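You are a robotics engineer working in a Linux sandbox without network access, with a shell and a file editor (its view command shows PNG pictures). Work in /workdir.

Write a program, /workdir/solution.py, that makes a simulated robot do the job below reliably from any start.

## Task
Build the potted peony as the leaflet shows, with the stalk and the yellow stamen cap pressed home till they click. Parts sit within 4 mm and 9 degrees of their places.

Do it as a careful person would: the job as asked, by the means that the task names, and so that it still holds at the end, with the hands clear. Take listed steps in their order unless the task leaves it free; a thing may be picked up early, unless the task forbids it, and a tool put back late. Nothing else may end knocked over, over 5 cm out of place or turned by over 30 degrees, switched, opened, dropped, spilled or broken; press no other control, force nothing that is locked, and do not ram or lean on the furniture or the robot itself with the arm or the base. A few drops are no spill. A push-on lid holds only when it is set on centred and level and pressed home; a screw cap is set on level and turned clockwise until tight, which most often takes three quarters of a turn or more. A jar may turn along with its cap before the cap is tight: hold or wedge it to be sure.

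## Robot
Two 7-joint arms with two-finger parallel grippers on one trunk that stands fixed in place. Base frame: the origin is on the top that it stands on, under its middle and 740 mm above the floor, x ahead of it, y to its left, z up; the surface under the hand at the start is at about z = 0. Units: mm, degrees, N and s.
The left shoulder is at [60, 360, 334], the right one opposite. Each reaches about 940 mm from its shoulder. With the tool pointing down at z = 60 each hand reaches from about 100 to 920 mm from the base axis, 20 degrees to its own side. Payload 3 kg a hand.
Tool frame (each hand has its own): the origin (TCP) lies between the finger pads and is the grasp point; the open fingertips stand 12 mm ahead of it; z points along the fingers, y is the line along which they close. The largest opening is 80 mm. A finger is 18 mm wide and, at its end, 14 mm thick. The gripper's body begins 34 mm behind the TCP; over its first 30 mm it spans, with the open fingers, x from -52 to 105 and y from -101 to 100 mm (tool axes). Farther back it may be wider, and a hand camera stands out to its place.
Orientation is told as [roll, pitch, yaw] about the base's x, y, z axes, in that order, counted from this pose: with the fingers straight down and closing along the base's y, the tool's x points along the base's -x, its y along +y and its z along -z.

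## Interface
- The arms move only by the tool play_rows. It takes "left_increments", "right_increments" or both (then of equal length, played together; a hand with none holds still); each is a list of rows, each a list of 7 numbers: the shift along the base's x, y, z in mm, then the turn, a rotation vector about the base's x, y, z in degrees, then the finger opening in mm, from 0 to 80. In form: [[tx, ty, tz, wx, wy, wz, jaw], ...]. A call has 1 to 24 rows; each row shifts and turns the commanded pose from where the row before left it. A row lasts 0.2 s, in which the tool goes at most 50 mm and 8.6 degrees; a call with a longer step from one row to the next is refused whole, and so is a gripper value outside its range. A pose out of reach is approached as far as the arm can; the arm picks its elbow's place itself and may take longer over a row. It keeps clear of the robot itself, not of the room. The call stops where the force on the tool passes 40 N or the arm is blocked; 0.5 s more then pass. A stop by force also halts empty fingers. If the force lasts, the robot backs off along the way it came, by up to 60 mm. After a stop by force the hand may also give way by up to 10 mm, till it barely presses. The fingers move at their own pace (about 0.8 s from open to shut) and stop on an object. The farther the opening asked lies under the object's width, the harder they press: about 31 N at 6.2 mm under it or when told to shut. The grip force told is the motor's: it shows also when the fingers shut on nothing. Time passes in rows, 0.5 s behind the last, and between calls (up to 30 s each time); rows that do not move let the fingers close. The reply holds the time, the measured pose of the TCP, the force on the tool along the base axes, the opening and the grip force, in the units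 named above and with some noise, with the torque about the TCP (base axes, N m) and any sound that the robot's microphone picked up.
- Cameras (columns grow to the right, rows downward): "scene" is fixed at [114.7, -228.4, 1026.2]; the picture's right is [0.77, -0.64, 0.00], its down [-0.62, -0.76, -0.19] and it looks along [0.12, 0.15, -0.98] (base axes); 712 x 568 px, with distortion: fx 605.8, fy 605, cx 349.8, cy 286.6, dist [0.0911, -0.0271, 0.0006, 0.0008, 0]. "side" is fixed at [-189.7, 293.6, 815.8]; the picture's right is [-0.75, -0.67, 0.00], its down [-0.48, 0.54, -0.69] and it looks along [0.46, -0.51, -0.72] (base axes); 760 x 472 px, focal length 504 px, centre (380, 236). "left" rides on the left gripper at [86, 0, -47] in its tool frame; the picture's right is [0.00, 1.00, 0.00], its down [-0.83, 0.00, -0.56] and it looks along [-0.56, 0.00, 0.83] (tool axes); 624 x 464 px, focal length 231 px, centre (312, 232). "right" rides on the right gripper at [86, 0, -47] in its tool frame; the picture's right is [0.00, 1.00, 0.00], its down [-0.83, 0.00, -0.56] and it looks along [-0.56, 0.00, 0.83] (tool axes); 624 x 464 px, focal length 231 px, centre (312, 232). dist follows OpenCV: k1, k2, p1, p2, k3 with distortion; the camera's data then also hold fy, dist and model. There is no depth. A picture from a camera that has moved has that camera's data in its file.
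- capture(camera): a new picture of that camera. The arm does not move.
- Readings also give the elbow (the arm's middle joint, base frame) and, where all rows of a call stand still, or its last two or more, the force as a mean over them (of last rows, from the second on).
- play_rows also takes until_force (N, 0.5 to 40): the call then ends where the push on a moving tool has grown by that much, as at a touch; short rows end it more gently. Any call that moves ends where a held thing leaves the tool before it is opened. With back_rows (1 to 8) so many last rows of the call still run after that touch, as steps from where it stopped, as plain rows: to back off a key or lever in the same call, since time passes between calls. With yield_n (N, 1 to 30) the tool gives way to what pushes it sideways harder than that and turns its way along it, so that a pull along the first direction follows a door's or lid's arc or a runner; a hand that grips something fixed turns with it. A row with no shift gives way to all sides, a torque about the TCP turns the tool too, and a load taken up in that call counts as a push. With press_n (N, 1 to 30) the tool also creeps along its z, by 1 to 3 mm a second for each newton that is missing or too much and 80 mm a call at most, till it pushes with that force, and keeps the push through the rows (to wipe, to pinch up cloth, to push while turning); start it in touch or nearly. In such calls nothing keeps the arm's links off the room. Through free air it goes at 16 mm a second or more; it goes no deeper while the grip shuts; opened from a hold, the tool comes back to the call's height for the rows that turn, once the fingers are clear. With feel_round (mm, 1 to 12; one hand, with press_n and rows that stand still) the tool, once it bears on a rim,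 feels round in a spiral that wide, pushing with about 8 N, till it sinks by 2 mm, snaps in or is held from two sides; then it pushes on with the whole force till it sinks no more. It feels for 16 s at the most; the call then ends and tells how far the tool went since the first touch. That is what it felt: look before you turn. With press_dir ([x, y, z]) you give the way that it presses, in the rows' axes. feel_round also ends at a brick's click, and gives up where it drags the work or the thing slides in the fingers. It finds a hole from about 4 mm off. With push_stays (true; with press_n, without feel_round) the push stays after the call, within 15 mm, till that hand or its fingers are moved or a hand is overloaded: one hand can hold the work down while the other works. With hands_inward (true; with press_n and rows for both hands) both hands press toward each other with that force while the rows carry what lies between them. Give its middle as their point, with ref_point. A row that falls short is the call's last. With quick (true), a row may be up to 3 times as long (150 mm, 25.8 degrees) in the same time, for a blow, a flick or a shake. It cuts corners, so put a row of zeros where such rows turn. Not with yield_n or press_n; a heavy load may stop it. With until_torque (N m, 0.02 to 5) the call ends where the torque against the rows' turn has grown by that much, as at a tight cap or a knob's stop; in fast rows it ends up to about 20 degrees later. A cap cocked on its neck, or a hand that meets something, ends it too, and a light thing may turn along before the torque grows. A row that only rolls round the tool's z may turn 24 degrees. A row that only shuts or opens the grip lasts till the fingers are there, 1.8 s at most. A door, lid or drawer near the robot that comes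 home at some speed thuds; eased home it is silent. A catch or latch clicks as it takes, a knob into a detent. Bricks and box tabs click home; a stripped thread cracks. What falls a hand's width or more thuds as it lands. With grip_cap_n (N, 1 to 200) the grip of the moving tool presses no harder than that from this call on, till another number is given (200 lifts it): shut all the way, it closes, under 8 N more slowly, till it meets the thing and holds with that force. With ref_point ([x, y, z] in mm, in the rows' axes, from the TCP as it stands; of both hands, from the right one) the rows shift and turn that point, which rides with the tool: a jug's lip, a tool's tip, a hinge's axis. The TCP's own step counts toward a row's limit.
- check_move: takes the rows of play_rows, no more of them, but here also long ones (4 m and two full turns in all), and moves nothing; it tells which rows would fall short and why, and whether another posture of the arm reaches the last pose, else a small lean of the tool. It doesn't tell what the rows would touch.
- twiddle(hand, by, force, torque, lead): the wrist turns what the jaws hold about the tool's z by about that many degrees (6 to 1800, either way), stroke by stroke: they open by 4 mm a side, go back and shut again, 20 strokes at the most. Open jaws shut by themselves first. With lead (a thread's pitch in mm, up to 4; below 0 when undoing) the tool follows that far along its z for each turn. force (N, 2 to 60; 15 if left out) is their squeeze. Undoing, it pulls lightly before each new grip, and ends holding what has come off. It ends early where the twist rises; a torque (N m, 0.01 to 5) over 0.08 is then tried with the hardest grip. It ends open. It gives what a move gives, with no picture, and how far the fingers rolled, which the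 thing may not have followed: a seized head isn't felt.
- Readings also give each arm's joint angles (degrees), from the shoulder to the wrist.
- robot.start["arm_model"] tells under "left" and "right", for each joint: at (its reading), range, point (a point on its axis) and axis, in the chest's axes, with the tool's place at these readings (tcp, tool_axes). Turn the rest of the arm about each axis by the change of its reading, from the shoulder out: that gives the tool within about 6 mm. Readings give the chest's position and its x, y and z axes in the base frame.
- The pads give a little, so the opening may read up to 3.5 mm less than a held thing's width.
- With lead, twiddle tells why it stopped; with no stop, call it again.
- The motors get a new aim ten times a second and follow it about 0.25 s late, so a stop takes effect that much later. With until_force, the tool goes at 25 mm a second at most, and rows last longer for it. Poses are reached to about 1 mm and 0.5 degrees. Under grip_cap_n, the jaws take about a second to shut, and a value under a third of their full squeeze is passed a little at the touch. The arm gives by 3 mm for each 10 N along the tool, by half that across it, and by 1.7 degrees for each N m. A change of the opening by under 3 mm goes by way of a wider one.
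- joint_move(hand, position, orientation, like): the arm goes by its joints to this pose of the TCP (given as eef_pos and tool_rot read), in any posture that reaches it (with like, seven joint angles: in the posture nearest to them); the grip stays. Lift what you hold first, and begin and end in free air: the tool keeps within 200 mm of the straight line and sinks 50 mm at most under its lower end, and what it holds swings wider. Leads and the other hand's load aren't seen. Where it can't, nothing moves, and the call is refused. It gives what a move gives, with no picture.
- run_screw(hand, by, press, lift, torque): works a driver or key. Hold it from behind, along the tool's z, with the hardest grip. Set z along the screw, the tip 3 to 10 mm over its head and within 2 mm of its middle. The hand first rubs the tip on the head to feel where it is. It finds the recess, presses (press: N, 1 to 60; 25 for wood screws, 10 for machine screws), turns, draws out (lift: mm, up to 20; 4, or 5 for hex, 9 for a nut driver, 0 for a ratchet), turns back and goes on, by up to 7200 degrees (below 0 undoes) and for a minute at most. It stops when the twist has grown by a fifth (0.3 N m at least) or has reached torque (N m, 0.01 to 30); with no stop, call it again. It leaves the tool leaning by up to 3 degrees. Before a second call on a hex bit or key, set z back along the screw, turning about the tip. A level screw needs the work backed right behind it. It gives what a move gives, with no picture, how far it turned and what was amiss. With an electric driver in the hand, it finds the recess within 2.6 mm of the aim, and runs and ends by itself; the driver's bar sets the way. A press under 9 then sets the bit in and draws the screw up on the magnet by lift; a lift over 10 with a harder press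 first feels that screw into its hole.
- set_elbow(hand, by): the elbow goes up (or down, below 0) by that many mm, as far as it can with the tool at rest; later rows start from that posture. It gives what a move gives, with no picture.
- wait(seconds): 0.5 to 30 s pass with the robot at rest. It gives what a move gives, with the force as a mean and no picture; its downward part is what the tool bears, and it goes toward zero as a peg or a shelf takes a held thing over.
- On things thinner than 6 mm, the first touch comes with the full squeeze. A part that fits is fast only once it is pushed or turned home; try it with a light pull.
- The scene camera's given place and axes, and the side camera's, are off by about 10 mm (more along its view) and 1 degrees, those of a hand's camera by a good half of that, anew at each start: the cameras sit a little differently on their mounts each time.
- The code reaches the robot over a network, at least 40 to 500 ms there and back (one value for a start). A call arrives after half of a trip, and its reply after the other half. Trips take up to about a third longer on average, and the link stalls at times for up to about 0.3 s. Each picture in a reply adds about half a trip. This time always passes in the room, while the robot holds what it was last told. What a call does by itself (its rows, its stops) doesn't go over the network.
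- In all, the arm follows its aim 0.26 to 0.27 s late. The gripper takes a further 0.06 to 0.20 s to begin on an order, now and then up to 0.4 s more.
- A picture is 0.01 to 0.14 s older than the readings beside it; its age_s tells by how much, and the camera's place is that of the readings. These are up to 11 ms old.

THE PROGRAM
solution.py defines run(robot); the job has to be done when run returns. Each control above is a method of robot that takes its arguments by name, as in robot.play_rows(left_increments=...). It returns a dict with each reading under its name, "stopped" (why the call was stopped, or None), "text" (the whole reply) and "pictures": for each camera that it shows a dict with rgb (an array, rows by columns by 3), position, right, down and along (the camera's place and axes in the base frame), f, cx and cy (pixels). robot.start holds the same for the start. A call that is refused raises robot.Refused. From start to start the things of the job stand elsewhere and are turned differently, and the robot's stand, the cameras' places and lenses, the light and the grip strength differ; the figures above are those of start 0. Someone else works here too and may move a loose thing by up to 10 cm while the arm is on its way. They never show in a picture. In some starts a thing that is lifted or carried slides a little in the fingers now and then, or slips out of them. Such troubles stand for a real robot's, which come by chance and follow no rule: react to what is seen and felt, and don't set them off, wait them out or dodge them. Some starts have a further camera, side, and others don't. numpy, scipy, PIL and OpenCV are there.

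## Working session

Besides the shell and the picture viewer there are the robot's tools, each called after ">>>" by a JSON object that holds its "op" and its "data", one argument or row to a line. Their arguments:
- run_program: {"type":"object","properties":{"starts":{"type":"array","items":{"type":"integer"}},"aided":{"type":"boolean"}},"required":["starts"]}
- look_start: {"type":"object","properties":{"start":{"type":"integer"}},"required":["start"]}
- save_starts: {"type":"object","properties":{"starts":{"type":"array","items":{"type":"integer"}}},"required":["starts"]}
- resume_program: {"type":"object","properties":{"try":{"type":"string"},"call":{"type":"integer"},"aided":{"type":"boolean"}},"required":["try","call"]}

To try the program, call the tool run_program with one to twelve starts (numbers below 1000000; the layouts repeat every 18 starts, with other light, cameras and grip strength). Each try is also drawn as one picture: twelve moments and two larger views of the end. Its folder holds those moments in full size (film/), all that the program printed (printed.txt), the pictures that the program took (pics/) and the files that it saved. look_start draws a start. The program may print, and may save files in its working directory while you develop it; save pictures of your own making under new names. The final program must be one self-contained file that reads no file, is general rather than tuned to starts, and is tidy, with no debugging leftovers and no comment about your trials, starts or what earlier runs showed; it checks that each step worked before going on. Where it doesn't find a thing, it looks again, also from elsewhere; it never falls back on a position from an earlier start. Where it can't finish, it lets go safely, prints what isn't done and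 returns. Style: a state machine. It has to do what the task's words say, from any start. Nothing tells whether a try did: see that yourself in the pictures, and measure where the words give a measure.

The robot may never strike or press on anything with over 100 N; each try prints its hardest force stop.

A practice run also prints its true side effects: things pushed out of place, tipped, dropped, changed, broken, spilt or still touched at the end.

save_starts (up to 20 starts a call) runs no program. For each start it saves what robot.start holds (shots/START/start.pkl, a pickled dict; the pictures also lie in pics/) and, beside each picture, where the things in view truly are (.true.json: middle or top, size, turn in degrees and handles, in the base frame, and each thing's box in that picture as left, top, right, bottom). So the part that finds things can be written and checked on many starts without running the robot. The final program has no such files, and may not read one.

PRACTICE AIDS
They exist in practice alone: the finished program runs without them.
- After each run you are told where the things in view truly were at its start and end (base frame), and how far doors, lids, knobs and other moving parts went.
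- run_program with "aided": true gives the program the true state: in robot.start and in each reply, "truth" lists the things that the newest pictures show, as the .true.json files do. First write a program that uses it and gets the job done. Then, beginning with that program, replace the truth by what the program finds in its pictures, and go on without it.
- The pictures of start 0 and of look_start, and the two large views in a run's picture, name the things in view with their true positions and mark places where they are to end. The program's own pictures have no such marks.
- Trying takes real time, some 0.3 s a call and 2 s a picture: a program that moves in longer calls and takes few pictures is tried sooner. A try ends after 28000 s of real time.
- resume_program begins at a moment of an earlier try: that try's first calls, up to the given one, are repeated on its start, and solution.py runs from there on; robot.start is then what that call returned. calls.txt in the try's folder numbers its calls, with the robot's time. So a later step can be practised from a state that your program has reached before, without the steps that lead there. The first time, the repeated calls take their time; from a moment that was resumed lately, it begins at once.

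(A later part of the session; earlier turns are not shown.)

View /workdir/tmp/a.png

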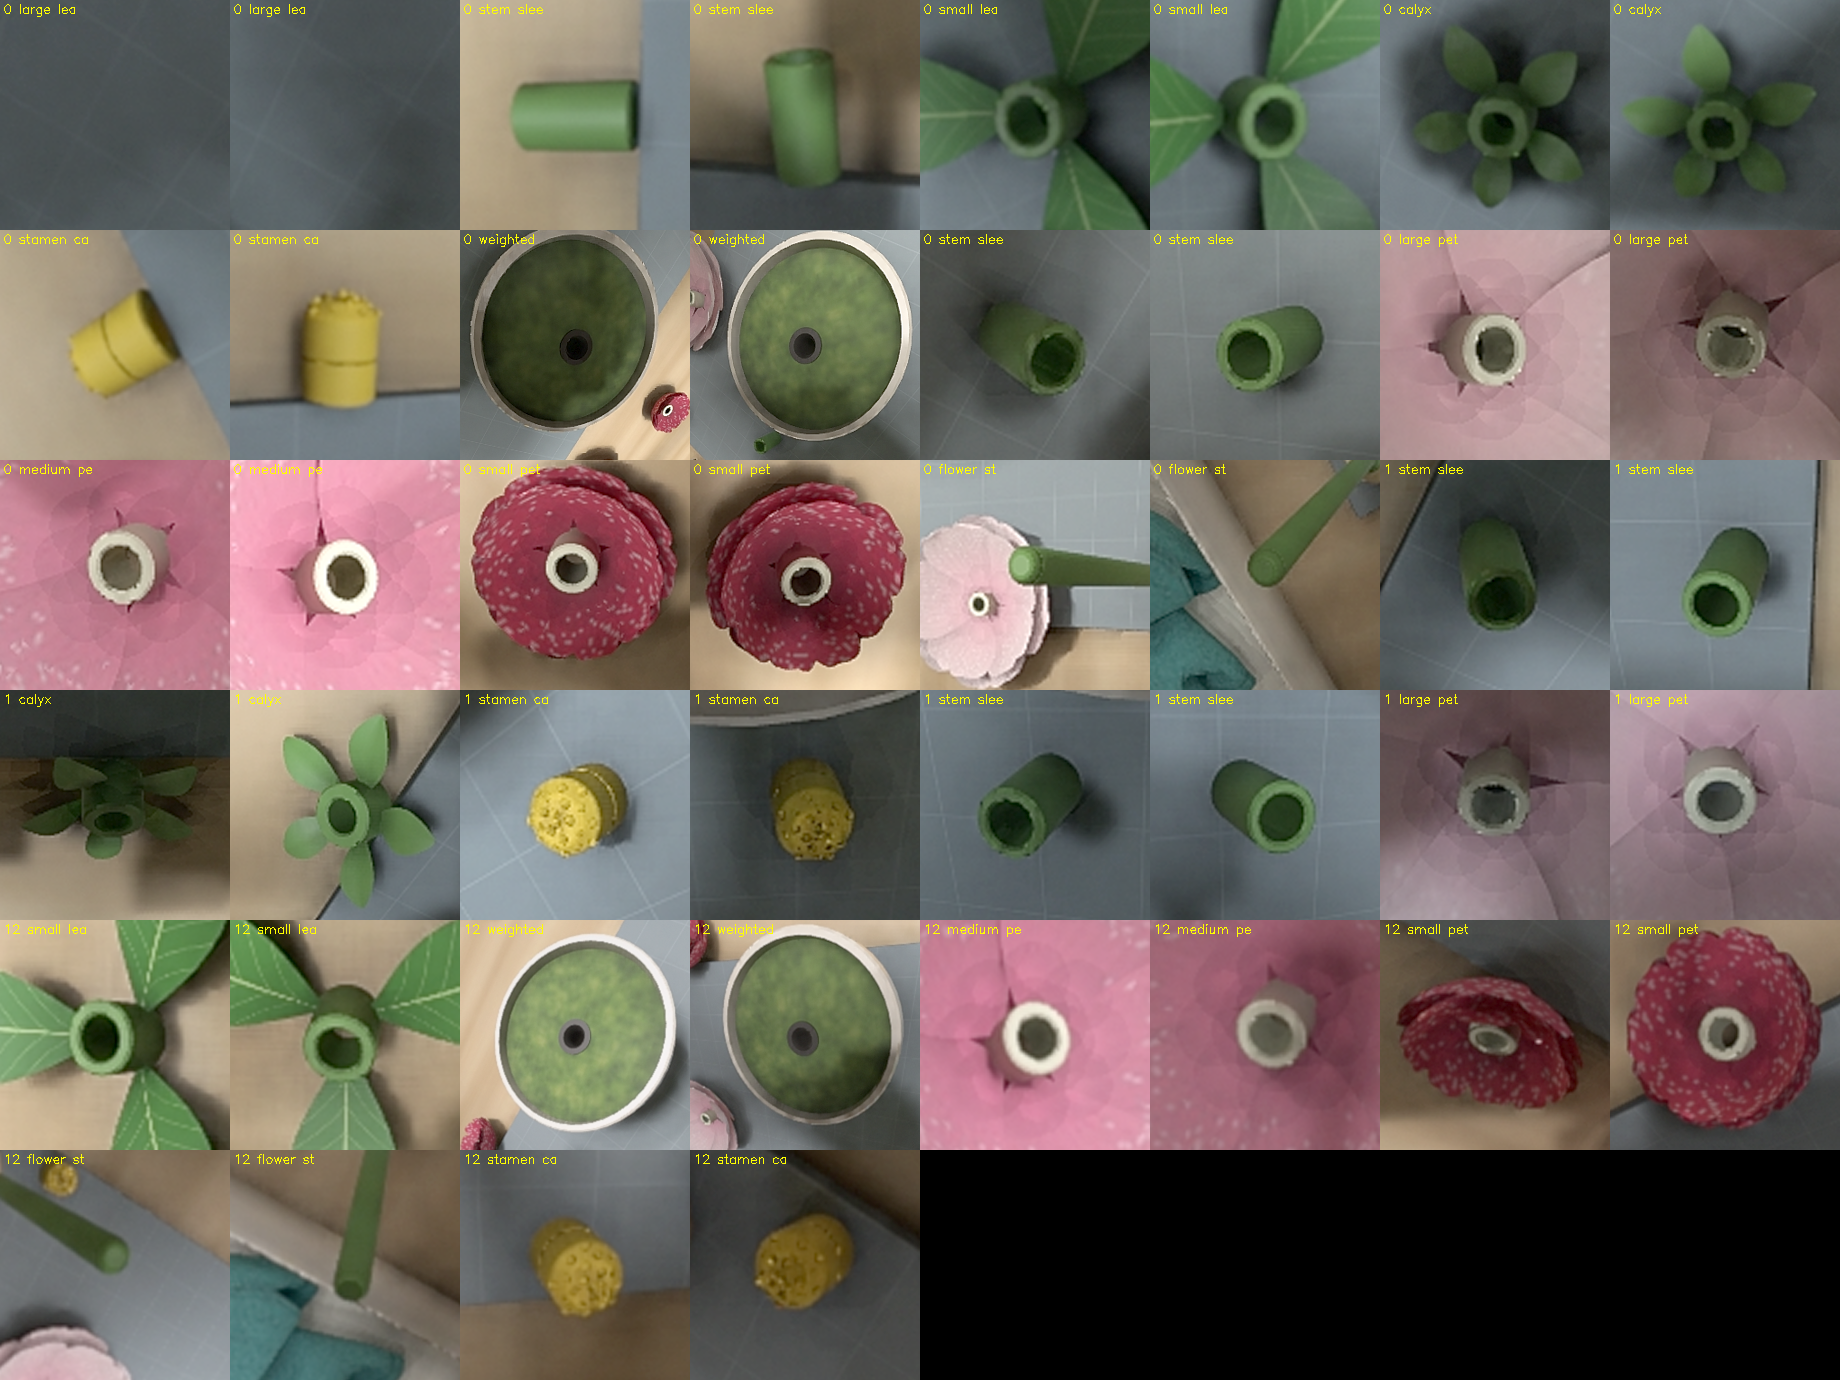

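```bash
cd /workdir; ls; wc -l src/*; cat build.py; cat src/10_geometry.py src/20_arm.py
```

```text
build.py
dev
pics
runs
shots
solution.py
src
start0
tmp
  129 src/10_geometry.py
  133 src/20_arm.py
  118 src/30_camera.py
  298 src/40_motion.py
   63 src/50_survey.py
   53 src/dev_collect.py
   82 src/dev_tail.py
  876 total
import sys,glob,re
mode=sys.argv[1]
extra=sys.argv[2:]
files=sorted(glob.glob('/workdir/src/[0-9]*.py'))
s=''.join(open(f).read() for f in files)
if mode=='final':
    s=''.join(l for l in s.splitlines(True) if not l.rstrip().endswith('#DBG'))
    open('/workdir/solution.py','w').write(s.rstrip('\n')+'\n')
else:
    s+=''.join(open(f).read() for f in extra)+open('/workdir/src/dev_tail.py').read()
    open('/workdir/solution.py' if mode=='dev' else '/workdir/tmp/prog.py','w').write(s)
compile(s,'solution','exec')
"""Builds the potted peony of the leaflet.

Lengths are in mm and angles in degrees; a pose is a 4 x 4 matrix in the base frame. The pose of a part has its
origin in the middle of the part's foot and its z along the part's bore, upward in the finished plant.
"""
import itertools
from dataclasses import dataclass, field

import cv2
import numpy as np
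from scipy.optimize import least_squares
from scipy.sparse.csgraph import dijkstra
from scipy.spatial.distance import cdist
from scipy.spatial.transform import Rotation

X, Y, Z = np.eye(3)
HANDS = ("left", "right")
OTHER = {"left": "right", "right": "left"}
SIDE = {"left": 1, "right": -1}


class Setback(Exception):
    """A step did not work; the state machine decides how to go on."""


class Refusal(Setback):
    """The robot would not make a move, and stands where it stood."""


# ---------------------------------------------------------------------------------------------------- geometry

def unit(v):
    return np.asarray(v, float) / np.linalg.norm(v, axis=-1, keepdims=True)


def angle_between(a, b):
    return np.degrees(np.arccos(np.clip(np.sum(unit(a) * unit(b), -1), -1, 1)))


def heading(azimuth, elevation=0.0):
    a, e = np.broadcast_arrays(np.radians(azimuth), np.radians(elevation))
    return np.stack([np.cos(a) * np.cos(e), np.sin(a) * np.cos(e), np.sin(e)], -1)


def azimuth_of(v):
    return np.degrees(np.arctan2(v[1], v[0]))


def pose(place=(0, 0, 0), rotation=np.eye(3)):
    result = np.eye(4)
    result[:3, :3], result[:3, 3] = rotation, place
    return result


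def turn(axis, degrees):
    """The rotation about an axis through the origin, for one angle or an array of them."""
    k = np.cross(np.eye(3), unit(axis))
    a = np.radians(degrees)[..., None, None]
    result = np.zeros(np.shape(degrees) + (4, 4)) + np.eye(4)
    result[..., :3, :3] += np.sin(a) * k + (1 - np.cos(a)) * (k @ k)
    return result


def inverse(p):
    return pose(-p[:3, :3].T @ p[:3, 3], p[:3, :3].T)


def apply(p, points):
    return np.asarray(points, float) @ p[:3, :3].T + p[:3, 3]


def shifted(p, by):
    return pose(p[:3, 3] + by, p[:3, :3])


def with_axis(p, axis):
    """The pose turned the shortest way, about its origin, so that its z lies along the axis."""
    across = np.cross(p[:3, 2], unit(axis))
    if np.linalg.norm(across) < 1e-9:
        across = p[:3, 0]
    return pose(p[:3, 3], turn(across, angle_between(p[:3, 2], axis))[:3, :3] @ p[:3, :3])


def difference(a, b):
    """The shift and the rotation vector that lead from pose a to pose b."""
    return b[:3, 3] - a[:3, 3], Rotation.from_matrix(b[:3, :3] @ a[:3, :3].T).as_rotvec(degrees=True)


def between(a, b, share):
    shift, twist = difference(a, b)
    return pose(a[:3, 3] + share * shift, Rotation.from_rotvec(share * twist, degrees=True).as_matrix() @ a[:3, :3])


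def circle(radius, z, count):
    return heading(np.arange(count) * 360 / count) * radius + z * Z


def balls(start, end, count, radius):
    """A row of spheres, each given as x, y, z and radius."""
    return np.c_[np.linspace(start, end, count), np.full(count, float(radius))]


def moved_balls(p, spheres):
    return np.c_[apply(p, spheres[:, :3]), spheres[:, 3]]


@dataclass
class Solid:
    """A box with rounded upright edges; with no width and depth, a cylinder."""
    at: np.ndarray
    half: tuple
    radius: float = 0.0

    def distance(self, points):
        excess = np.abs(apply(inverse(self.at), points)) - self.half
        x, y, z = excess[..., 0], excess[..., 1], excess[..., 2]
        flat = np.hypot(np.maximum(x, 0), np.maximum(y, 0)) + np.minimum(np.maximum(x, y), 0) - self.radius
        return np.hypot(np.maximum(flat, 0), np.maximum(z, 0)) + np.minimum(np.maximum(flat, z), 0)


def box(at, low, high):
    low, high = np.array(low, float), np.array(high, float)
    return Solid(at @ pose((low + high) / 2), tuple((high - low) / 2))


def cylinder(at, radius, bottom, top):
    return Solid(at @ pose((0, 0, (bottom + top) / 2)), (0, 0, (top - bottom) / 2), radius)


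# ---------------------------------------------------------------------------------------------------- the arm's shape

DOWN = np.diag([-1.0, 1.0, -1.0])
FINGERTIP = 12.5
LINKS = [(0, 333, 0), (0, 0, -90), (0, 316, 90), (82.5, 0, 90), (-82.5, 384, -90), (0, 0, 90), (88, 0, 90)]
FLANGE_TO_TOOL = pose((0, 0, 207)) @ turn(Z, 135.0)
JOINT_SIGNS = {"left": (-1, 1, -1, -1, -1, -1, -1), "right": (1, 1, 1, -1, 1, -1, 1)}
JOINT_ZEROS = np.array([0, 0, 0, 0, 0, 180, 45.0])
JOINT_LEVERS = np.array([11, 12, 8, 10, 4.5, 5, 2.2])
LINK_BALLS = [
    np.r_[balls((-12, 0, 10), (-75, 0, 10), 2, 100), balls((0, 0, 110), (0, 0, 110), 1, 70)],
    np.r_[balls((0, -75, 0), (0, -25, 0), 2, 66), balls((0, -10, -90), (0, 0, -160), 2, 66)],
    np.r_[balls((0, 0, 75), (0, 0, 25), 2, 66), balls((0, -90, 15), (0, -170, 0), 3, 66)],
    np.r_[balls((0, 0, -100), (20, 10, -55), 2, 64), balls((82, 55, 0), (82, 15, 0), 2, 64)],
    np.r_[balls((0, 0, 55), (0, 0, 15), 2, 64), balls((-82, 100, 0), (-60, 55, 10), 2, 64)],
    np.r_[balls((0, 0, -225), (0, 25, -185), 2, 62), balls((0, 65, -145), (0, 85, -55), 4, 44),
          balls((0, 78, 0), (0, 35, 0), 2, 58)],
    np.r_[balls((0, 0, 5), (45, 5, 5), 2, 55), balls((88, 35, 0), (88, -15, 0), 3, 54)],
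    np.r_[balls((0, 0, 78), (0, 0, 78), 1, 52), balls((-52, -52, 80), (52, 52, 80), 5, 32)],
]
LINK_MIRRORS = [(1, -1, 1, 1), (1, -1, 1, 1), (1, 1, -1, 1), (1, -1, 1, 1), (1, 1, -1, 1), (1, -1, 1, 1),
                (1, 1, -1, 1), (1, 1, 1, 1)]
PALM_BALLS = np.r_[
    balls((0, -70, -67), (0, 70, -67), 7, 33), balls((0, -72, -96), (0, 72, -96), 5, 35),
    balls((11, -89, -45), (11, 89, -45), 9, 12), balls((-11, -89, -45), (-11, 89, -45), 9, 12),
    balls((0, -88, -62), (0, -88, -110), 3, 19), balls((0, 88, -62), (0, 88, -110), 3, 19),
    balls((-41, -11, -54), (-41, -11, -76), 2, 14), balls((-41, 11, -54), (-41, 11, -76), 2, 14)]
CAMERA_BALLS = np.r_[balls((95, -8, -61), (95, 8, -61), 2, 23), balls((74, 0, -77), (44, 0, -94), 3, 12)]
FINGER_BALLS = np.r_[
    balls((-7, 2, FINGERTIP - 2), (7, 2, FINGERTIP - 2), 2, 2),
    balls((-7, 12, FINGERTIP - 2), (7, 12, FINGERTIP - 2), 2, 2),
    balls((0, 7, 3), (0, 8, -6), 2, 8.5), balls((0, 14, -17), (0, 17, -28), 2, 11)]


def hand_balls(opening):
    finger = FINGER_BALLS + [0, opening / 2, 0, 0]
    return np.r_[PALM_BALLS, CAMERA_BALLS, finger, finger * [1, -1, 1, 1]]


def tool_pose(place, angles):
    return pose(place, Rotation.from_euler("xyz", angles, degrees=True).as_matrix() @ DOWN)


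def tool_angles(p):
    r = p[:3, :3] @ DOWN
    pitch = np.arctan2(-r[2, 0], np.hypot(r[0, 0], r[1, 0]))
    yaw = np.arctan2(r[1, 0], r[0, 0])
    rest = turn(Z, -np.degrees(yaw))[:3, :3] @ r
    return np.degrees([np.arctan2(-rest[1, 2], rest[1, 1]), pitch, yaw])


class Kinematics:
    """One arm's joints: where its links are, and which postures reach a pose."""

    def __init__(self, hand, start):
        model = start["arm_model"][hand]
        self.signs = np.array(JOINT_SIGNS[hand])
        self.low, self.high = np.array(model["range"], float).T
        self.shoulder = np.add(model["point"][0], start["chest position"])
        self.foot = pose(self.shoulder - LINKS[0][1] * Z)
        self.link_balls = [b * (mirror if hand == "left" else 1) for b, mirror in zip(LINK_BALLS, LINK_MIRRORS)]
        self.mounts = [turn(X, float(twist)) @ pose((length, 0, height)) for length, height, twist in LINKS]

    def frames(self, postures):
        """The poses of the foot, the seven links and the tool, for each posture."""
        angles = np.atleast_2d(postures) * self.signs + JOINT_ZEROS
        chain = [np.broadcast_to(self.foot, (len(angles), 4, 4))]
        for mount, angle in zip(self.mounts, angles.T):
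            chain.append(chain[-1] @ mount @ turn(Z, angle))
        return np.stack(chain + [chain[-1] @ FLANGE_TO_TOOL], 1)

    def tool(self, posture):
        return self.frames(posture)[0, -1]

    def slack(self, postures):
        """How far the joint nearest to its limit is from it."""
        return np.minimum(postures - self.low, self.high - postures).min(-1)

    def solutions(self, tool, rolls=np.arange(-160, 161, 5.0)):
        """All postures that reach the tool pose, for the given angles of the last joint."""
        def rz(a):
            return turn(Z, np.degrees(a))[..., :3, :3]

        def rx(a):
            return turn(X, float(a))[:3, :3]

        offset, upper, fore, wrist = LINKS[3][0], LINKS[2][1], LINKS[4][1], LINKS[6][0]
        flange = tool @ inverse(FLANGE_TO_TOOL)
        q7 = np.radians(rolls)
        r6 = flange[:3, :3] @ rz(-q7) @ rx(-90)
        reach = self.shoulder - flange[:3, 3] + wrist * r6[:, :, 0]
        a, b = np.hypot(offset, upper), np.hypot(offset, fore)
        bend = (a * a + b * b - (reach ** 2).sum(1)) / (2 * a * b)
        q4 = np.arccos(np.clip(bend, -1, 1)) - np.pi - np.arctan(offset / upper) - np.arctan(offset / fore)
        ux = offset - offset * np.cos(q4) - upper * np.sin(q4)
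        uy = offset * np.sin(q4) - upper * np.cos(q4) - fore
        seen = np.einsum("nij,ni->nj", r6, reach)
        sine = seen[:, 2] / ux
        possible = (np.abs(bend) < 1) & (np.abs(sine) < 1)
        found = []
        for q5 in np.arcsin(np.clip(sine, -1, 1)), np.pi - np.arcsin(np.clip(sine, -1, 1)):
            q6 = np.arctan2(uy, ux * np.cos(q5)) - np.arctan2(seen[:, 1], seen[:, 0])
            r3 = r6 @ rz(-q6) @ rx(-90) @ rz(-q5) @ rx(90) @ rz(-q4) @ rx(-90)
            q1, q2 = np.arctan2(r3[:, 1, 2], r3[:, 0, 2]), np.arccos(np.clip(r3[:, 2, 2], -1, 1))
            q3 = np.arctan2(r3[:, 2, 1], -r3[:, 2, 0])
            for shoulder in (q1, q2, q3), (q1 + np.pi, -q2, q3 + np.pi):
                found.append(np.stack([*shoulder, q4, q5, q6, q7], 1)[possible])
        middle = (self.low + self.high) / 2
        postures = ((np.degrees(np.concatenate(found)) - JOINT_ZEROS) * self.signs - middle + 180) % 360 - 180 + middle
        return postures[self.slack(postures) > 3]

    def follow(self, posture, tools):
        """The postures that the arm passes when the tool goes through the poses, or None where it cannot."""
        passed = []
        for tool in tools:
            roll = posture[6] * self.signs[6] + JOINT_ZEROS[6]
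            options = self.solutions(tool, roll + np.arange(-14, 14.1, 1.0))
            steps = np.linalg.norm(options - posture, axis=1)
            if not len(options) or steps.min() > 22:
                return None
            posture = options[steps.argmin()]
            passed.append(posture)
        return np.array(passed)

    def body(self, postures, on_tool):
        """Centres and radii of the spheres of the arm and of what rides on its tool, and the link of each."""
        frames, groups = self.frames(postures), self.link_balls + [on_tool]
        centres = [g[:, :3] @ frames[:, k, :3, :3].transpose(0, 2, 1) + frames[:, k, None, :3, 3]
                   for k, g in enumerate(groups)]
        links = np.repeat(np.arange(len(groups)), [len(g) for g in groups])
        return np.concatenate(centres, 1), np.concatenate(groups)[:, 3], links
```

```bash
cd /workdir; cat src/30_camera.py src/40_motion.py
```

```text
# ---------------------------------------------------------------------------------------------------- hand cameras

LENS = pose((86, 0, -47), turn(Y, -34.15)[:3, :3] @ np.array([Y, -X, Z]).T)


class Picture:
    """A picture of a hand camera. The camera's pose has x to the right, y down and z along the view."""

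    def __init__(self, hand, data, mount_error):
        self.hand, self.rgb, self.focal = hand, data["rgb"], data["f"]
        self.centre = np.array([data["cx"], data["cy"]]) - 0.5
        axes = Rotation.from_matrix(np.array([data["right"], data["down"], data["along"]]).T)
        self.stated = pose(data["position"], axes.as_matrix())
        self.camera = self.stated @ mount_error
        self.blockers = np.zeros((0, 4))

    @property
    def eye(self):
        return self.camera[:3, 3]

    def project(self, points):
        local = apply(inverse(self.camera), points)
        return local[..., :2] / np.maximum(local[..., 2:], 1e-3) * self.focal + self.centre

    def rays(self, pixels):
        return np.c_[(pixels - self.centre) / self.focal, np.ones(len(pixels))]

    def frames(self, pixels, border=3):
        size = np.array(self.rgb.shape[1::-1])
        return ((pixels >= border) & (pixels <= size - 1 - border)).all(-1)

    def shows(self, points):
        return self.frames(self.project(points)) & in_sight(self.eye, points, self.blockers)

    def log_colours(self, blur):
        return np.log(cv2.GaussianBlur(self.rgb.astype(np.float32), (0, 0), blur) + 6)

    def laid_on(self, points, image):
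        """The image's values at points on the table; NaN where the robot hides them or they are out of view."""
        rows, columns = np.mgrid[2:image.shape[0]:4, 2:image.shape[1]:4]
        far = apply(self.camera, 2000 * self.rays(np.c_[columns.ravel(), rows.ravel()]))
        free = in_sight(self.eye, far, self.blockers).reshape(rows.shape).astype(np.float32)
        pixels = self.project(points)
        values = sample(image, pixels)
        values[~self.frames(pixels) | (sample(free, (pixels - 2) / 4) < 0.99)] = np.nan
        return values


def in_sight(eye, points, blockers):
    """Which of the points no sphere hides from the eye."""
    rays = np.reshape(points, (-1, 3)) - eye
    length = np.linalg.norm(rays, axis=1, keepdims=True)
    offsets = blockers[:, :3] - eye
    along = rays / length @ offsets.T
    nearest = np.clip(along, 0, length)
    hidden = (offsets ** 2).sum(1) - 2 * nearest * along + nearest ** 2 < blockers[:, 3] ** 2
    return ~hidden.any(1).reshape(np.shape(points)[:-1])


def sample(image, pixels):
    flat = np.reshape(pixels, (-1, 2)).astype(np.float32)
    padded = np.resize(flat, (len(flat) // 1024 + 1, 1024, 2))
    values = cv2.remap(image, padded, None, cv2.INTER_LINEAR, borderMode=cv2.BORDER_REPLICATE)
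    return values.reshape((-1,) + image.shape[2:])[:len(flat)].reshape(np.shape(pixels)[:-1] + image.shape[2:])


def viewing_pose(eye, target, roll, lift):
    """The tool pose that puts the camera at the eye, with the target so many degrees over the picture's middle."""
    camera = with_axis(pose(eye, DOWN) @ turn(Z, 90.0), np.subtract(target, eye))
    return camera @ turn(Z, -float(roll)) @ turn(X, -float(lift)) @ inverse(LENS)


def matched_features(pictures):
    """Rays, each in its camera's axes, to the features that pairs of pictures share, and the pairs' numbers."""
    sift = cv2.SIFT_create(900, contrastThreshold=0.02, enable_precise_upscale=True)
    found = [sift.detectAndCompute(cv2.cvtColor(p.rgb, cv2.COLOR_RGB2GRAY), None) for p in pictures]
    pairs, first, second = [], [], []
    for i, j in itertools.combinations(range(len(pictures)), 2):
        if min(len(found[i][0]), len(found[j][0])) < 2:
            continue
        for best, runner_up in cv2.BFMatcher().knnMatch(found[i][1], found[j][1], k=2):
            a, b = found[i][0][best.queryIdx].pt, found[j][0][best.trainIdx].pt
            if best.distance < 0.7 * runner_up.distance and np.hypot(a[0] - b[0], a[1] - b[1]) > 4:
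                pairs.append((i, j))
                first.append(pictures[i].rays(np.array([a]))[0])
                second.append(pictures[j].rays(np.array([b]))[0])
    return np.array(pairs), np.array(first), np.array(second)


def calibrate(pictures):
    """How far each camera sits off its stated place: the errors that make the rays to shared features meet."""
    pairs, first, second = matched_features(pictures)
    if len(pairs) < 200:
        raise Setback("too few features to calibrate the cameras")

    def errors(x):
        return {hand: pose(v[:3], Rotation.from_rotvec(v[3:] / 100).as_matrix())
                for hand, v in zip(HANDS, x.reshape(2, 6))}

    def misses(x):
        cameras = np.array([p.stated @ errors(x)[p.hand] for p in pictures])
        a, b = cameras[pairs[:, 0]], cameras[pairs[:, 1]]
        ray_a, ray_b = np.einsum("nij,nj->ni", a[:, :3, :3], first), np.einsum("nij,nj->ni", b[:, :3, :3], second)
        baseline = b[:, :3, 3] - a[:, :3, 3]
        line_a = np.einsum("nji,nj->ni", a[:, :3, :2], np.cross(baseline, ray_b))
        line_b = np.einsum("nji,nj->ni", b[:, :3, :2], np.cross(baseline, ray_a))
        scale = np.sqrt((line_a ** 2).sum(1) + (line_b ** 2).sum(1))
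        return pictures[0].focal * (np.cross(baseline, ray_a) * ray_b).sum(1) / scale

    x = np.zeros(12)
    for tolerance in 3, 1, 0.3:
        x = least_squares(misses, x, loss="cauchy", f_scale=tolerance).x
    dbg("calibration", len(pairs), (np.abs(misses(x)) < 0.5).mean(), x)  #DBG
    if (np.abs(misses(x)) < 0.7).mean() < 0.35:
        raise Setback("the cameras' pictures do not agree")
    return errors(x)


# ---------------------------------------------------------------------------------------------------- the room

MAT_HALF = np.array([145, 280])
MAT_TOP = 8
HOLDER = np.array([115, -250, 0])
PEGS = [(5, 85, 0), (85, 70, 0)]
FAR = 3000


def robot_stand():
    base = pose()
    return [cylinder(base, 60, 0, 50), box(base, (-90, -32, 0), (74, 32, 145)), cylinder(base, 26, 0, 1200)]


def walls(mat):
    return [box(mat, (375, -FAR, 0), (FAR, FAR, FAR)), box(mat, (-FAR, -FAR, 0), (FAR, -635, FAR)),
            box(mat, (170, -FAR, 680), (FAR, FAR, FAR))]


def leaflet_frame(mat):
    return mat @ pose((158, 5, 0)) @ turn(Y, 29.5)


def furniture(mat):
    """What stands round the mat: walls and shelf, the leaflet on its stand, the basket and the folded shirts."""
    return walls(mat) + [box(leaflet_frame(mat), (0, -221, 0), (25, 221, 315)),
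                         box(mat, (165, -216, 0), (375, 226, 25)), box(mat, (300, -216, 0), (375, 226, 270)),
                         box(mat, (-10, -620, 0), (270, -341, 76)), box(mat, (-15, 298, 0), (195, 540, 50))]


def table_and_mat(mat):
    return [box(pose(), (-FAR, -FAR, -FAR), (FAR, FAR, 0)), box(mat, (*(-MAT_HALF - 2), 0), (*(MAT_HALF + 2), MAT_TOP)),
            cylinder(mat @ pose(HOLDER), 19, 0, 38)] + [cylinder(mat @ pose(peg), 6, 0, 24) for peg in PEGS]


def unknown_room():
    """What to keep out of before the mat has been seen."""
    base = pose()
    return [box(base, (-FAR, -FAR, -FAR), (FAR, FAR, 0)), box(base, (250, -FAR, 0), (FAR, FAR, 270)),
            box(base, (690, -FAR, 0), (FAR, FAR, FAR)), box(base, (-FAR, -FAR, 0), (FAR, -540, FAR)),
            box(base, (485, -FAR, 680), (FAR, FAR, FAR))]


# ---------------------------------------------------------------------------------------------------- moving

ARM_ROOM = 10
TRAVEL_ROOM = 16
WIDE_OPEN = 80.0


@dataclass
class Option:
    """A way to do something: the tool travels to the first pose, and slides through the others."""
    cost: float
    path: list
    opening: float = WIDE_OPEN
    detail: object = None
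    hand: str = None
    posture: np.ndarray = None


class Arms:
    """Both arms: their readings, collision checks, planning and motion."""

    def __init__(self, robot):
        self.robot = robot
        self.reply = robot.start
        self.kinematics = {hand: Kinematics(hand, robot.start) for hand in HANDS}
        self.jaws = dict.fromkeys(HANDS, WIDE_OPEN)
        self.mount_error = dict.fromkeys(HANDS, pose())
        self.reading_error = dict.fromkeys(HANDS, np.zeros(3))
        self.load = dict.fromkeys(HANDS, np.zeros((0, 4)))
        self.room = unknown_room()
        self.things = {}
        self.sounds = []
        self.random = np.random.default_rng(0)

    # readings

    def posture(self, hand):
        return np.array(self.reply[hand + "_joint angles"], float)

    def tool(self, hand):
        return tool_pose(self.reply[hand + "_eef_pos"] - self.reading_error[hand], self.reply[hand + "_tool_rot"])

    def opening(self, hand):
        return self.reply[hand + "_opening"]

    def note(self, reply):
        self.reply = reply
        self.sounds.append(str(reply.get("heard") or ""))
        return reply["stopped"]

    def spheres(self, hand, posture=None, opening=None):
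        posture = self.posture(hand) if posture is None else posture
        centres, radii, _ = self.kinematics[hand].body(posture, self.on_tool(hand, opening))
        return np.c_[centres[0], radii]

    def on_tool(self, hand, opening=None):
        return np.r_[hand_balls(self.opening(hand) if opening is None else opening), self.load[hand]]

    def capture(self, hand):
        picture = Picture(hand, self.robot.capture(camera=hand)["pictures"][hand], self.mount_error[hand])
        picture.tool = self.tool(hand)
        fingers = moved_balls(picture.tool, hand_balls(self.opening(hand))[-2 * len(FINGER_BALLS):])
        other = self.spheres(OTHER[hand])
        picture.blockers = np.r_[fingers, other[:len(other) - len(self.load[OTHER[hand]])]]
        dbg_picture(picture)  #DBG
        return picture

    # collision checks

    def solids(self, ignore=()):
        return robot_stand() + self.room + [s for name, shape in self.things.items() if name not in ignore
                                            for s in shape]

    def hand_gaps(self, tools, spheres, ignore=()):
        """The least distance from spheres on the tool to the surroundings, for each tool pose."""
        tools = np.asarray(tools)
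        centres = spheres[:, :3] @ tools[:, :3, :3].transpose(0, 2, 1) + tools[:, None, :3, 3]
        return np.min([(s.distance(centres) - spheres[:, 3]).min(1) for s in self.solids(ignore)], 0)

    def gaps(self, hand, postures, on_tool, ignore=(), other=None):
        """The least room that the arm has to the surroundings, the other arm and itself, for each posture."""
        centres, radii, links = self.kinematics[hand].body(postures, on_tool)
        other = self.spheres(OTHER[hand]) if other is None else other
        moving = links >= 2
        points, sizes = centres[:, moving], radii[moving] + ARM_ROOM * (links[moving] < 7)
        room = [(s.distance(points) - sizes).min(1) for s in self.solids(ignore)]
        to_other = (cdist(points.reshape(-1, 3), other[:, :3]) - other[:, 3]).min(1).reshape(len(points), -1)
        room.append((to_other - radii[moving]).min(1) - 8)
        for near, far, allowance in (links <= 2, links >= 5, -5), (links == 5, links == 8, 16):
            apart = np.linalg.norm(centres[:, near, None] - centres[:, None, far], axis=-1)
            room.append((apart - radii[near, None] - radii[far]).min((1, 2)) + allowance)
        return np.min(room, 0)

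    # planning

    def posture_costs(self, hand, postures):
        slack = self.kinematics[hand].slack(postures)
        travel = np.abs(postures - self.posture(hand)) @ JOINT_LEVERS / 120
        return travel + 1.5 * np.maximum(0, 18 - slack) + np.abs(postures[:, 2]) / 10

    def ranked(self, hand, options, ignore=(), other=None, enough=6, snug=0.5):
        """The options that the arm can carry out, each with its posture, the best first.

        The things to ignore count at the first pose only, and the load only there.
        """
        found, arm = [], self.kinematics[hand]
        for option in sorted(options, key=lambda o: o.cost):
            if len(found) >= enough:
                break
            bare, loaded = hand_balls(option.opening), self.on_tool(hand, option.opening)
            steps = [between(a, b, s) for a, b in zip(option.path, option.path[1:]) for s in (1 / 3, 2 / 3, 1)]
            if self.hand_gaps(option.path[:1], loaded)[0] < 6 or steps and self.hand_gaps(steps, bare, ignore).min() < snug:
                continue
            postures = arm.solutions(option.path[0])
            if not len(postures):
                continue
            costs = self.posture_costs(hand, postures)
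            cheap = np.argsort(costs)[:60]
            postures, gaps = postures[cheap], self.gaps(hand, postures[cheap], loaded, other=other)
            costs = costs[cheap] + 0.4 * np.maximum(0, 30 - gaps)
            for k in [k for k in np.argsort(costs) if gaps[k] > 5][:12:3]:
                passed = arm.follow(postures[k], steps)
                if not steps or passed is not None and self.gaps(hand, passed, bare, ignore, other).min() >= snug:
                    strain = 1.5 * max(0, 12 - arm.slack(passed).min()) if steps else 0
                    found.append(Option(option.cost + costs[k] + strain, option.path, option.opening, option.detail,
                                        hand, postures[k]))
                    break
        return sorted(found, key=lambda o: o.cost)

    def route(self, hand, goal):
        """Postures that lead to the goal with straight joint moves, from a roadmap that is checked lazily."""
        arm, on_tool, start = self.kinematics[hand], self.on_tool(hand), self.posture(hand)
        ends = self.gaps(hand, np.array([start, goal]), on_tool) - 2

        def clear(nodes, a, b):
            length = np.abs(nodes[a] - nodes[b]) @ JOINT_LEVERS
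            for count in 9, int(length / 16) + 3:
                share = np.linspace(0, 1, count)
                need = np.full(count, float(TRAVEL_ROOM))
                for node, way in (a, share), (b, 1 - share):
                    if node < 2:
                        need = np.minimum(need, ends[node] + 0.04 * way * length)
                if (self.gaps(hand, nodes[a] + share[:, None] * (nodes[b] - nodes[a]), on_tool) < need).any():
                    return False
            return True

        if clear([start, goal], 0, 1):
            return [goal]
        for count in 150, 500:
            share = np.clip(self.random.uniform(-0.3, 1.3, (count, 1)), 0, 1)
            spread = self.random.uniform(4, 35, (count, 1)) * [1, 1, 1, 1, 1.5, 1.2, 1.5]
            nodes = start + share * (goal - start) + self.random.normal(size=(count, 7)) * spread
            nodes = np.clip(nodes, arm.low + 6, arm.high - 6)
            nodes = np.r_[[start, goal], nodes[self.gaps(hand, nodes, on_tool) > TRAVEL_ROOM + 10]]
            lengths, checked = cdist(nodes * JOINT_LEVERS, nodes * JOINT_LEVERS) + 150, set()
            for _ in range(count):
                cost, before = dijkstra(lengths, directed=False, indices=1, return_predecessors=True)
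                if np.isinf(cost[0]):
                    break
                way = [0]
                while way[-1] != 1:
                    way.append(before[way[-1]])
                for a, b in zip(way, way[1:]):
                    if (a, b) not in checked and not clear(nodes, a, b):
                        lengths[a, b] = lengths[b, a] = 0
                        break
                    checked.add((a, b))
                else:
                    return list(nodes[way[1:]])
        return None

    # motion

    def joint_move(self, hand, goal):
        """A straight joint move, halved until the tool's way is too plain for the robot to choose another."""
        start = self.posture(hand)
        way = self.kinematics[hand].frames(np.linspace(start, goal, 12))[:, -1, :3, 3]
        swing = np.linalg.norm(way - np.linspace(way[0], way[-1], 12), axis=1).max()
        if swing > 110 or min(way[0, 2], way[-1, 2]) - way[:, 2].min() > 25:
            self.joint_move(hand, (start + goal) / 2)
            return self.joint_move(hand, goal)
        tool = self.kinematics[hand].tool(goal)
        try:
            stopped = self.note(self.robot.joint_move(
                hand=hand, position=(tool[:3, 3] + self.reading_error[hand]).tolist(),
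                orientation=tool_angles(tool).tolist(), like=goal.tolist()))
        except self.robot.Refused as refusal:
            dbg("refused", refusal)  #DBG
            raise Refusal(str(refusal)) from refusal
        dbg_joints(hand, goal, self.posture(hand))  #DBG
        if stopped:
            raise Setback(f"the {hand} arm was stopped on its way: {stopped}")

    def travel(self, options):
        """Takes an arm to the start of the first of the ranked options that it can get to."""
        for option in options[:5]:
            route = self.route(option.hand, option.posture)
            if route is None:
                dbg("no route")  #DBG
                continue
            try:
                for posture in route:
                    self.joint_move(option.hand, posture)
            except Refusal:
                continue
            return option
        raise Setback("no free way for the arm")

    def rows(self, hand, steps, **limits):
        """Plays steps of shift and turn, with the jaws as last told; tells why they were stopped."""
        rows = [[*map(float, step), self.jaws[hand]] for step in steps]
        for first in range(0, len(rows), 24):
            if self.note(self.robot.play_rows(**{hand + "_increments": rows[first:first + 24]}, **limits)):
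                break
        return self.reply["stopped"]

    def slide(self, hand, goal, pace=15.0, **limits):
        """Moves the tool in a straight line, by so many mm a row."""
        shift, twist = difference(self.tool(hand), goal)
        count = int(max(np.linalg.norm(shift) / pace, np.linalg.norm(twist) / 5)) + 1
        return self.rows(hand, [np.r_[shift, twist] / count] * count, **limits)

    def settle(self, hand, goal):
        """Slides to the goal and takes out what is left of the distance."""
        for _ in range(3):
            stopped = self.slide(hand, goal)
            if stopped:
                raise Setback(f"the {hand} hand was stopped: {stopped}")
            shift, twist = difference(self.tool(hand), goal)
            if np.linalg.norm(shift) < 0.45 and np.linalg.norm(twist) < 0.4:
                return
        if np.linalg.norm(shift) > 2:
            raise Setback(f"the {hand} hand fell short")

    def rest(self, hand, count=1):
        return self.rows(hand, [np.zeros(6)] * count)

    def set_jaws(self, hand, opening):
        if opening != self.jaws[hand] or opening > self.opening(hand) + 2:
            self.jaws[hand] = float(opening)
            self.rest(hand)

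    def park(self, hand):
        homes = [Option(k, [tool_pose((x, SIDE[hand] * y, z), (0, 0, 0))])
                 for k, (x, y, z) in enumerate([(360, 370, 400), (400, 330, 420), (420, 380, 380)])]
        if all(np.linalg.norm(self.tool(hand)[:3, 3] - home.path[0][:3, 3]) > 5 for home in homes):
            self.travel(self.ranked(hand, homes))

    def look(self, hand, views, **limits):
        """Takes a picture from the best of the views that can be reached."""
        self.travel(self.ranked(hand, views, **limits))
        self.rest(hand)
        return self.capture(hand)
```

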